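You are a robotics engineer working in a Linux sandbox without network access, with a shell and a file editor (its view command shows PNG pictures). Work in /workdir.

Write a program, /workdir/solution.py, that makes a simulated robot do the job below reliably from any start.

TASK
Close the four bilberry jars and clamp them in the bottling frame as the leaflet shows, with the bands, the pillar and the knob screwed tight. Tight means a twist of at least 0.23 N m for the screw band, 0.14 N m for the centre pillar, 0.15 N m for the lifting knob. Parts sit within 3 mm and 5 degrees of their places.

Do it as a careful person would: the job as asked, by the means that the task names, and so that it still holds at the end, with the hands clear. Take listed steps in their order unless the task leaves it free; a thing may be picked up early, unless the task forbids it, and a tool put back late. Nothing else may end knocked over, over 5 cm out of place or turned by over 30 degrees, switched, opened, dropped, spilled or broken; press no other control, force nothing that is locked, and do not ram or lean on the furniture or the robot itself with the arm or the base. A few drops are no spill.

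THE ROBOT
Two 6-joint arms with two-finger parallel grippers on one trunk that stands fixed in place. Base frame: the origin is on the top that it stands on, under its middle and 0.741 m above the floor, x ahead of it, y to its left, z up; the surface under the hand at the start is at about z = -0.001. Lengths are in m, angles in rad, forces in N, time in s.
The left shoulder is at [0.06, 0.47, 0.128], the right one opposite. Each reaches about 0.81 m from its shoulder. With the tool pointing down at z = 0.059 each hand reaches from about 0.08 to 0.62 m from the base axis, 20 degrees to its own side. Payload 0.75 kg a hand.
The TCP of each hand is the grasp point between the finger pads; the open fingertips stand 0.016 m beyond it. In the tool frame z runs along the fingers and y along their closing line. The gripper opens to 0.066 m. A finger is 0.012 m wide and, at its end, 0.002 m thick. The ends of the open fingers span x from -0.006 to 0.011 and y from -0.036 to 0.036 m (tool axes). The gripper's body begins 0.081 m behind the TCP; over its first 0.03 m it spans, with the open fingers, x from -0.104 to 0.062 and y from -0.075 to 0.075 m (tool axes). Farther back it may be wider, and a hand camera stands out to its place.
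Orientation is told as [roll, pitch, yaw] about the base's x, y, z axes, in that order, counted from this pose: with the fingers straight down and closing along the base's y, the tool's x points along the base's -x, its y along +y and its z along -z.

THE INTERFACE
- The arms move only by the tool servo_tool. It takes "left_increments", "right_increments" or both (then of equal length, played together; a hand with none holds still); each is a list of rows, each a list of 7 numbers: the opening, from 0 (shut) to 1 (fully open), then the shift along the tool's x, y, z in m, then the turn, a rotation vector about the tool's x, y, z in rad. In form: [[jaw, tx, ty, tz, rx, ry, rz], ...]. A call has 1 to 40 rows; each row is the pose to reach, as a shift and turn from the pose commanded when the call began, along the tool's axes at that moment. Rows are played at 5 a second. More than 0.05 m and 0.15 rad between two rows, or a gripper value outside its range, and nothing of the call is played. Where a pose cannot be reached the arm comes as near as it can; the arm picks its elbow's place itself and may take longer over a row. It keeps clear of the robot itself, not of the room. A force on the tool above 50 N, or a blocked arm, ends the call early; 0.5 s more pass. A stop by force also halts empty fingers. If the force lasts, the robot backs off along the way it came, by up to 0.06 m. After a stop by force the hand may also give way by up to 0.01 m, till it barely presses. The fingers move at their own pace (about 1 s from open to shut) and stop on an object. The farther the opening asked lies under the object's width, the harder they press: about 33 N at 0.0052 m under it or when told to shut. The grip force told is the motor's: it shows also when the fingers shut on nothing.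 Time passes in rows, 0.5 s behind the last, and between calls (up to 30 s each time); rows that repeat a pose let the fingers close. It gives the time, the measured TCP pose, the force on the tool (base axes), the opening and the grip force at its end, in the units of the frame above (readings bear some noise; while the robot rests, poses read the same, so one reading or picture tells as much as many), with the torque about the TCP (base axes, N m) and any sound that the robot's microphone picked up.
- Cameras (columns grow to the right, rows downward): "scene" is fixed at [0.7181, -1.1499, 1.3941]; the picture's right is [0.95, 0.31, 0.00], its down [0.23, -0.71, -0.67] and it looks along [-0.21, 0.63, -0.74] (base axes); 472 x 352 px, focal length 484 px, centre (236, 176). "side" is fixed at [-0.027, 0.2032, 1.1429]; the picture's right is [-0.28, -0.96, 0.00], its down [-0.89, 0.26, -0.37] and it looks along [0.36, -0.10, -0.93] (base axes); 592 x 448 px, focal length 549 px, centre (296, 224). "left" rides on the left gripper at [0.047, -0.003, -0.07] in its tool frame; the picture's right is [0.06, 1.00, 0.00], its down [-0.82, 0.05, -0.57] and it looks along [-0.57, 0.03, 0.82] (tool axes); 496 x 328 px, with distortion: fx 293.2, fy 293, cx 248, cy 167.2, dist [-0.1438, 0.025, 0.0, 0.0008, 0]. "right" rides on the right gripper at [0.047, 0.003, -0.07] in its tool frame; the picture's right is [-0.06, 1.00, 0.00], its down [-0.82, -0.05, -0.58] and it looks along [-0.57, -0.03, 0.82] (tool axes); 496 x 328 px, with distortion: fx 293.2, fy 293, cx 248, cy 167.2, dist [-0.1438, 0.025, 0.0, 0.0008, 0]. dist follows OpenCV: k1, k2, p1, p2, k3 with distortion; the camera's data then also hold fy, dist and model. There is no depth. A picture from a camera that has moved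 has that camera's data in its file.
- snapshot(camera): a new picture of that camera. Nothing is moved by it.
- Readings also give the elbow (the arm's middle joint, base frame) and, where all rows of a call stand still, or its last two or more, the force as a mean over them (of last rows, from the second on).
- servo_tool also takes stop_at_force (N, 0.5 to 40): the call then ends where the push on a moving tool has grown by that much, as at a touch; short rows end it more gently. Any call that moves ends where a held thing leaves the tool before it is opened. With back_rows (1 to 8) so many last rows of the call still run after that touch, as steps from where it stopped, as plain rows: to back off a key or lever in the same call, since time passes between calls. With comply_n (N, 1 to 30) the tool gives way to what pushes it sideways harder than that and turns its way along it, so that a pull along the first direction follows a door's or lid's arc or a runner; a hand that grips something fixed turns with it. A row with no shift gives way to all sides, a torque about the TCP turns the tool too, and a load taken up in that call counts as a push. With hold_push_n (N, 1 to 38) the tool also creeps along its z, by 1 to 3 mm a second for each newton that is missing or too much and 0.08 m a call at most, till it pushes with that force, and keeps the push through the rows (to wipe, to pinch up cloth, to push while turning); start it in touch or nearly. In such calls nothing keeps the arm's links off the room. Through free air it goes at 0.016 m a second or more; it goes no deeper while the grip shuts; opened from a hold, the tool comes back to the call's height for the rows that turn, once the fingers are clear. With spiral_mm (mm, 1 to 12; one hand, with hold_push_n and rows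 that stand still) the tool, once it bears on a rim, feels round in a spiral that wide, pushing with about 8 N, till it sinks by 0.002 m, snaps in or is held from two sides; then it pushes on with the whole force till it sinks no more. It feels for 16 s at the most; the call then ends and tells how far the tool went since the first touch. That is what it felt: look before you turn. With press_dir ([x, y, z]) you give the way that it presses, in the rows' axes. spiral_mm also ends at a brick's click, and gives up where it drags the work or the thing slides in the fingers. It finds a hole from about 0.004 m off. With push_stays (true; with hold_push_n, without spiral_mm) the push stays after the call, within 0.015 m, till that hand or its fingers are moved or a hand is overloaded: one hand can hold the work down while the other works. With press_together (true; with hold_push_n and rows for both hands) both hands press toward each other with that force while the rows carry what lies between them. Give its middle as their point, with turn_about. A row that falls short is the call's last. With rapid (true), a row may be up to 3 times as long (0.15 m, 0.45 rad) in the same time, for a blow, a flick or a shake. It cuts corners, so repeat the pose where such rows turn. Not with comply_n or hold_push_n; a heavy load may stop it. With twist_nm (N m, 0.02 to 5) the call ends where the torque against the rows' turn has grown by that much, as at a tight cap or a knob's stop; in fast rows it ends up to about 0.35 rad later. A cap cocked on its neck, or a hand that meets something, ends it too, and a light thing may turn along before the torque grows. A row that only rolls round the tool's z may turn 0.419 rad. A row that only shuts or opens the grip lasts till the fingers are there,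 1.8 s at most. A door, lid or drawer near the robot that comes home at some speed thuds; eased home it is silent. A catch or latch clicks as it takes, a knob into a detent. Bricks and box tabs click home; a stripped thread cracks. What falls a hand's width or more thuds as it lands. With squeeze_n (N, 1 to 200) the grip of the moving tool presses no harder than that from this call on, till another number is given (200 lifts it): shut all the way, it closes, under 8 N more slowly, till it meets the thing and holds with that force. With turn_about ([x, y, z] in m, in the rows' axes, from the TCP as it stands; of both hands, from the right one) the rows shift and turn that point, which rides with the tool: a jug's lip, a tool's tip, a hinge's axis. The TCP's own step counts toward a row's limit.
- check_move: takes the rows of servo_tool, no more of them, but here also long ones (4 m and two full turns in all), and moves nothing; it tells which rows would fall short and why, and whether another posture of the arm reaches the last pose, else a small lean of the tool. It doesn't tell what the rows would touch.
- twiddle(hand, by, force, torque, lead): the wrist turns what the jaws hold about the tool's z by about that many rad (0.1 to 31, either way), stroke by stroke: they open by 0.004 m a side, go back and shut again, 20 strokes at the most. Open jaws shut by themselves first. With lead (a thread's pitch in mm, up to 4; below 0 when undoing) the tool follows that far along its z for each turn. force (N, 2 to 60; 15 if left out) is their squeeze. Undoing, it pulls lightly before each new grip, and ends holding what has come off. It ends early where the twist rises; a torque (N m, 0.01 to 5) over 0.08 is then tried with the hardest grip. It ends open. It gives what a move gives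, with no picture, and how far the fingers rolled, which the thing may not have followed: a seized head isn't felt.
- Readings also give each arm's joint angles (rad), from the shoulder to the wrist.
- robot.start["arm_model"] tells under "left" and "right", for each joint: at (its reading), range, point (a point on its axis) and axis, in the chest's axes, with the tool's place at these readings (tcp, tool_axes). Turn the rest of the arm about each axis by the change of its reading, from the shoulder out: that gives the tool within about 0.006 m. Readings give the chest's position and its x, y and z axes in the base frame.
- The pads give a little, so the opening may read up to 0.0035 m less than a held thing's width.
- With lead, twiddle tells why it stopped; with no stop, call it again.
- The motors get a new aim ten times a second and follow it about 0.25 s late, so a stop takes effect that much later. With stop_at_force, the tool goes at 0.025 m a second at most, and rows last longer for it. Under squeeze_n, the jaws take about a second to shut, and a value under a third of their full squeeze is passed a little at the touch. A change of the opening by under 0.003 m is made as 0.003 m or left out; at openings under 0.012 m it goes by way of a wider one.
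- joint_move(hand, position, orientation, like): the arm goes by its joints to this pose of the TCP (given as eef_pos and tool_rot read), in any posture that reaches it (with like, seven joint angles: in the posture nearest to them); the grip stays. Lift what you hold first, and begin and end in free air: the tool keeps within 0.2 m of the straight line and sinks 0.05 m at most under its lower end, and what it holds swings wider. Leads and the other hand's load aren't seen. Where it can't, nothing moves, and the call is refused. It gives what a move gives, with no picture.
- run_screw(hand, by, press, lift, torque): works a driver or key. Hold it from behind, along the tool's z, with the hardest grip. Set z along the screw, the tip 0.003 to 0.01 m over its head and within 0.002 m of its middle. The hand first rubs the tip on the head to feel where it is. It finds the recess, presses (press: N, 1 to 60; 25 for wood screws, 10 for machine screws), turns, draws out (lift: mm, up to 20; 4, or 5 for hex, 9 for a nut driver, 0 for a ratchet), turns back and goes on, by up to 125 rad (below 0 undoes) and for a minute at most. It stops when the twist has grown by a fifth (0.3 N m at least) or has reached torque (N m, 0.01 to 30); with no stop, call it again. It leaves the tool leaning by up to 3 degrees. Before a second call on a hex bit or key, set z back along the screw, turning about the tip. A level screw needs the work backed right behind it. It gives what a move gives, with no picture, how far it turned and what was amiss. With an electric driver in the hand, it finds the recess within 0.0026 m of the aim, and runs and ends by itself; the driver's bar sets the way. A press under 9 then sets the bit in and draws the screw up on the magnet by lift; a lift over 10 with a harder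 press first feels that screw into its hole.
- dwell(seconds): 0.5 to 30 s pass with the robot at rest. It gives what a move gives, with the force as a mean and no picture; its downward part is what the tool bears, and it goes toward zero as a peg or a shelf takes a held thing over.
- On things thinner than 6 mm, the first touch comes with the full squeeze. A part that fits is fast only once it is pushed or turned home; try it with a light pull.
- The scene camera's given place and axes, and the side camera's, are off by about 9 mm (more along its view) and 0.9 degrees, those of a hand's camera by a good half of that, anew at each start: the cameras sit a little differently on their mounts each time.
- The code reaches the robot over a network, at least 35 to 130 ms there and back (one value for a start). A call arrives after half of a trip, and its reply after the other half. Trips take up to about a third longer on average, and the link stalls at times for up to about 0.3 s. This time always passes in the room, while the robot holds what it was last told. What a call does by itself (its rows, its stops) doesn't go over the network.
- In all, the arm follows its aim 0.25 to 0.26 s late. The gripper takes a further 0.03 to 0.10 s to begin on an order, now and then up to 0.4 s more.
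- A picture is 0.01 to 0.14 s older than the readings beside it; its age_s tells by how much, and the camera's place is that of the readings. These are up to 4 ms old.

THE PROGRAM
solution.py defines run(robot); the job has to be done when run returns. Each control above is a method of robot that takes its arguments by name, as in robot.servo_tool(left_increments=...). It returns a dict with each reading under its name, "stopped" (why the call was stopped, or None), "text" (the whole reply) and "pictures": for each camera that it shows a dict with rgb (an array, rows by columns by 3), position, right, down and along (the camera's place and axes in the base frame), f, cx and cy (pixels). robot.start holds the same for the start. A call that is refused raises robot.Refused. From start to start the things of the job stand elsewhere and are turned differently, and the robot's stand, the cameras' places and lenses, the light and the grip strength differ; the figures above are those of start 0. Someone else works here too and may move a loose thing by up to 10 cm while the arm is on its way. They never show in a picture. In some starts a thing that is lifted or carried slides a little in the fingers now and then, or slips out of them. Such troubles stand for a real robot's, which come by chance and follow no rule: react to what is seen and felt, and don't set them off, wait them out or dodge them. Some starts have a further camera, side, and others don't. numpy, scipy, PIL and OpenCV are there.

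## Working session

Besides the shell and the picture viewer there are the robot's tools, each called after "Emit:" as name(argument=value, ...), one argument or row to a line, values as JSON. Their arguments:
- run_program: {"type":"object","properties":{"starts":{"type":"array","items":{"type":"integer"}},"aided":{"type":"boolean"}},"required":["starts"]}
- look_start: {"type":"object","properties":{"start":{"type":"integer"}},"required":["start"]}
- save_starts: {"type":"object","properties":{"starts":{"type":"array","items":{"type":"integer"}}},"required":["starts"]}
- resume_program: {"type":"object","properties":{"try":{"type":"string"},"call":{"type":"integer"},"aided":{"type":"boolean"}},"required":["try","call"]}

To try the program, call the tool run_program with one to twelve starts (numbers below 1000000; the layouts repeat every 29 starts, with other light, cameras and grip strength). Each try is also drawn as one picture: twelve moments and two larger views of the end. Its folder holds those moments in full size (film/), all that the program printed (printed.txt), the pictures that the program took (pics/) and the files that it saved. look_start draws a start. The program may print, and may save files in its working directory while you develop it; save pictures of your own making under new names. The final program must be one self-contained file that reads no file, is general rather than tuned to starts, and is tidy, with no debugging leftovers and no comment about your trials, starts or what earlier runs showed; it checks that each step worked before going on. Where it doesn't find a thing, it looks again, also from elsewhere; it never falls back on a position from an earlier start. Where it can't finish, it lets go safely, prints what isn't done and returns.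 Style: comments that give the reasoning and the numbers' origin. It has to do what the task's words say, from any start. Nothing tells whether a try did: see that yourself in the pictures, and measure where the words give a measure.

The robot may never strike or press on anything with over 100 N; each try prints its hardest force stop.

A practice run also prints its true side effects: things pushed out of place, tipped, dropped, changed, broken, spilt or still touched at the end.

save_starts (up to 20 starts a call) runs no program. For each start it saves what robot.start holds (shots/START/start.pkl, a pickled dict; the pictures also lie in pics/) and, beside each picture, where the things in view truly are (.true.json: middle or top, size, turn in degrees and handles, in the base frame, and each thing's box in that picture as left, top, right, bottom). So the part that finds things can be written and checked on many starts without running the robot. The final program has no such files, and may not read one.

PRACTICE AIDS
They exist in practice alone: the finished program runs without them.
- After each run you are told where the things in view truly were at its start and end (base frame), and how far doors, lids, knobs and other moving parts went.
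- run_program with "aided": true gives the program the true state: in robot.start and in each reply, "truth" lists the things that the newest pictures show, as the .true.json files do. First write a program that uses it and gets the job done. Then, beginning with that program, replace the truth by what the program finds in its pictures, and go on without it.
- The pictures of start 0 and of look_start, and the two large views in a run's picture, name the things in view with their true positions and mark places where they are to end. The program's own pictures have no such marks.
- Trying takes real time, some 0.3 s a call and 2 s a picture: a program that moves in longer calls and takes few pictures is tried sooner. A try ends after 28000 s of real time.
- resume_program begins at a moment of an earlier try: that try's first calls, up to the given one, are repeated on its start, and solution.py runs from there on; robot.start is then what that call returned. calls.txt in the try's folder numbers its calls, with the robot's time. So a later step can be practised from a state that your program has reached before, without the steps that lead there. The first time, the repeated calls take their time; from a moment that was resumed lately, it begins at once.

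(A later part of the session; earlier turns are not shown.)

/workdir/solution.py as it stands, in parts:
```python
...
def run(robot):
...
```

View /tmp/chk.png

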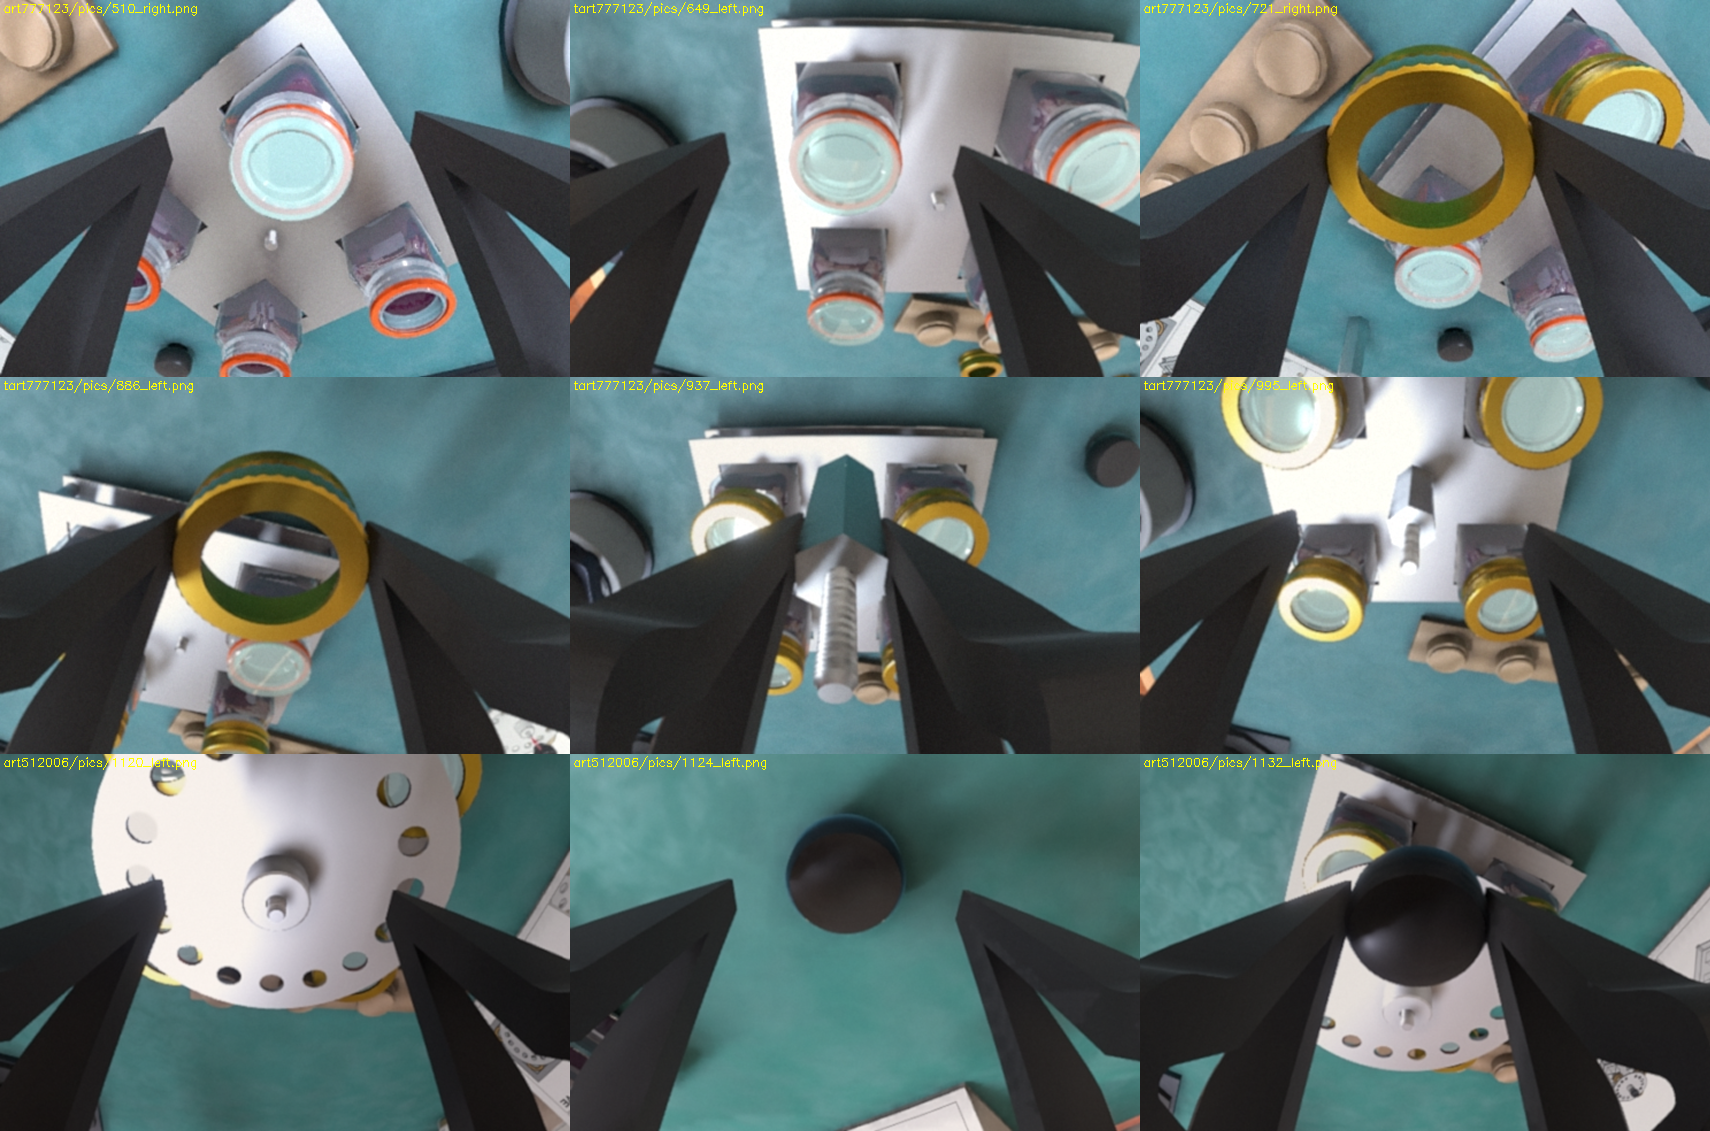

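```bash
cd /workdir && python3 -m py_compile solution.py && cmp solution.py runs/064_start904518/solution.py && echo "compiles, identical to the tried program"; grep -nE "\bopen\(|imread|imwrite|pickle|truth|np\.load|np\.save" solution.py || echo "no file access, no use of truth"; grep -c "^def run(robot)" solution.py
```

```text
compiles, identical to the tried program
no file access, no use of truth
1
```

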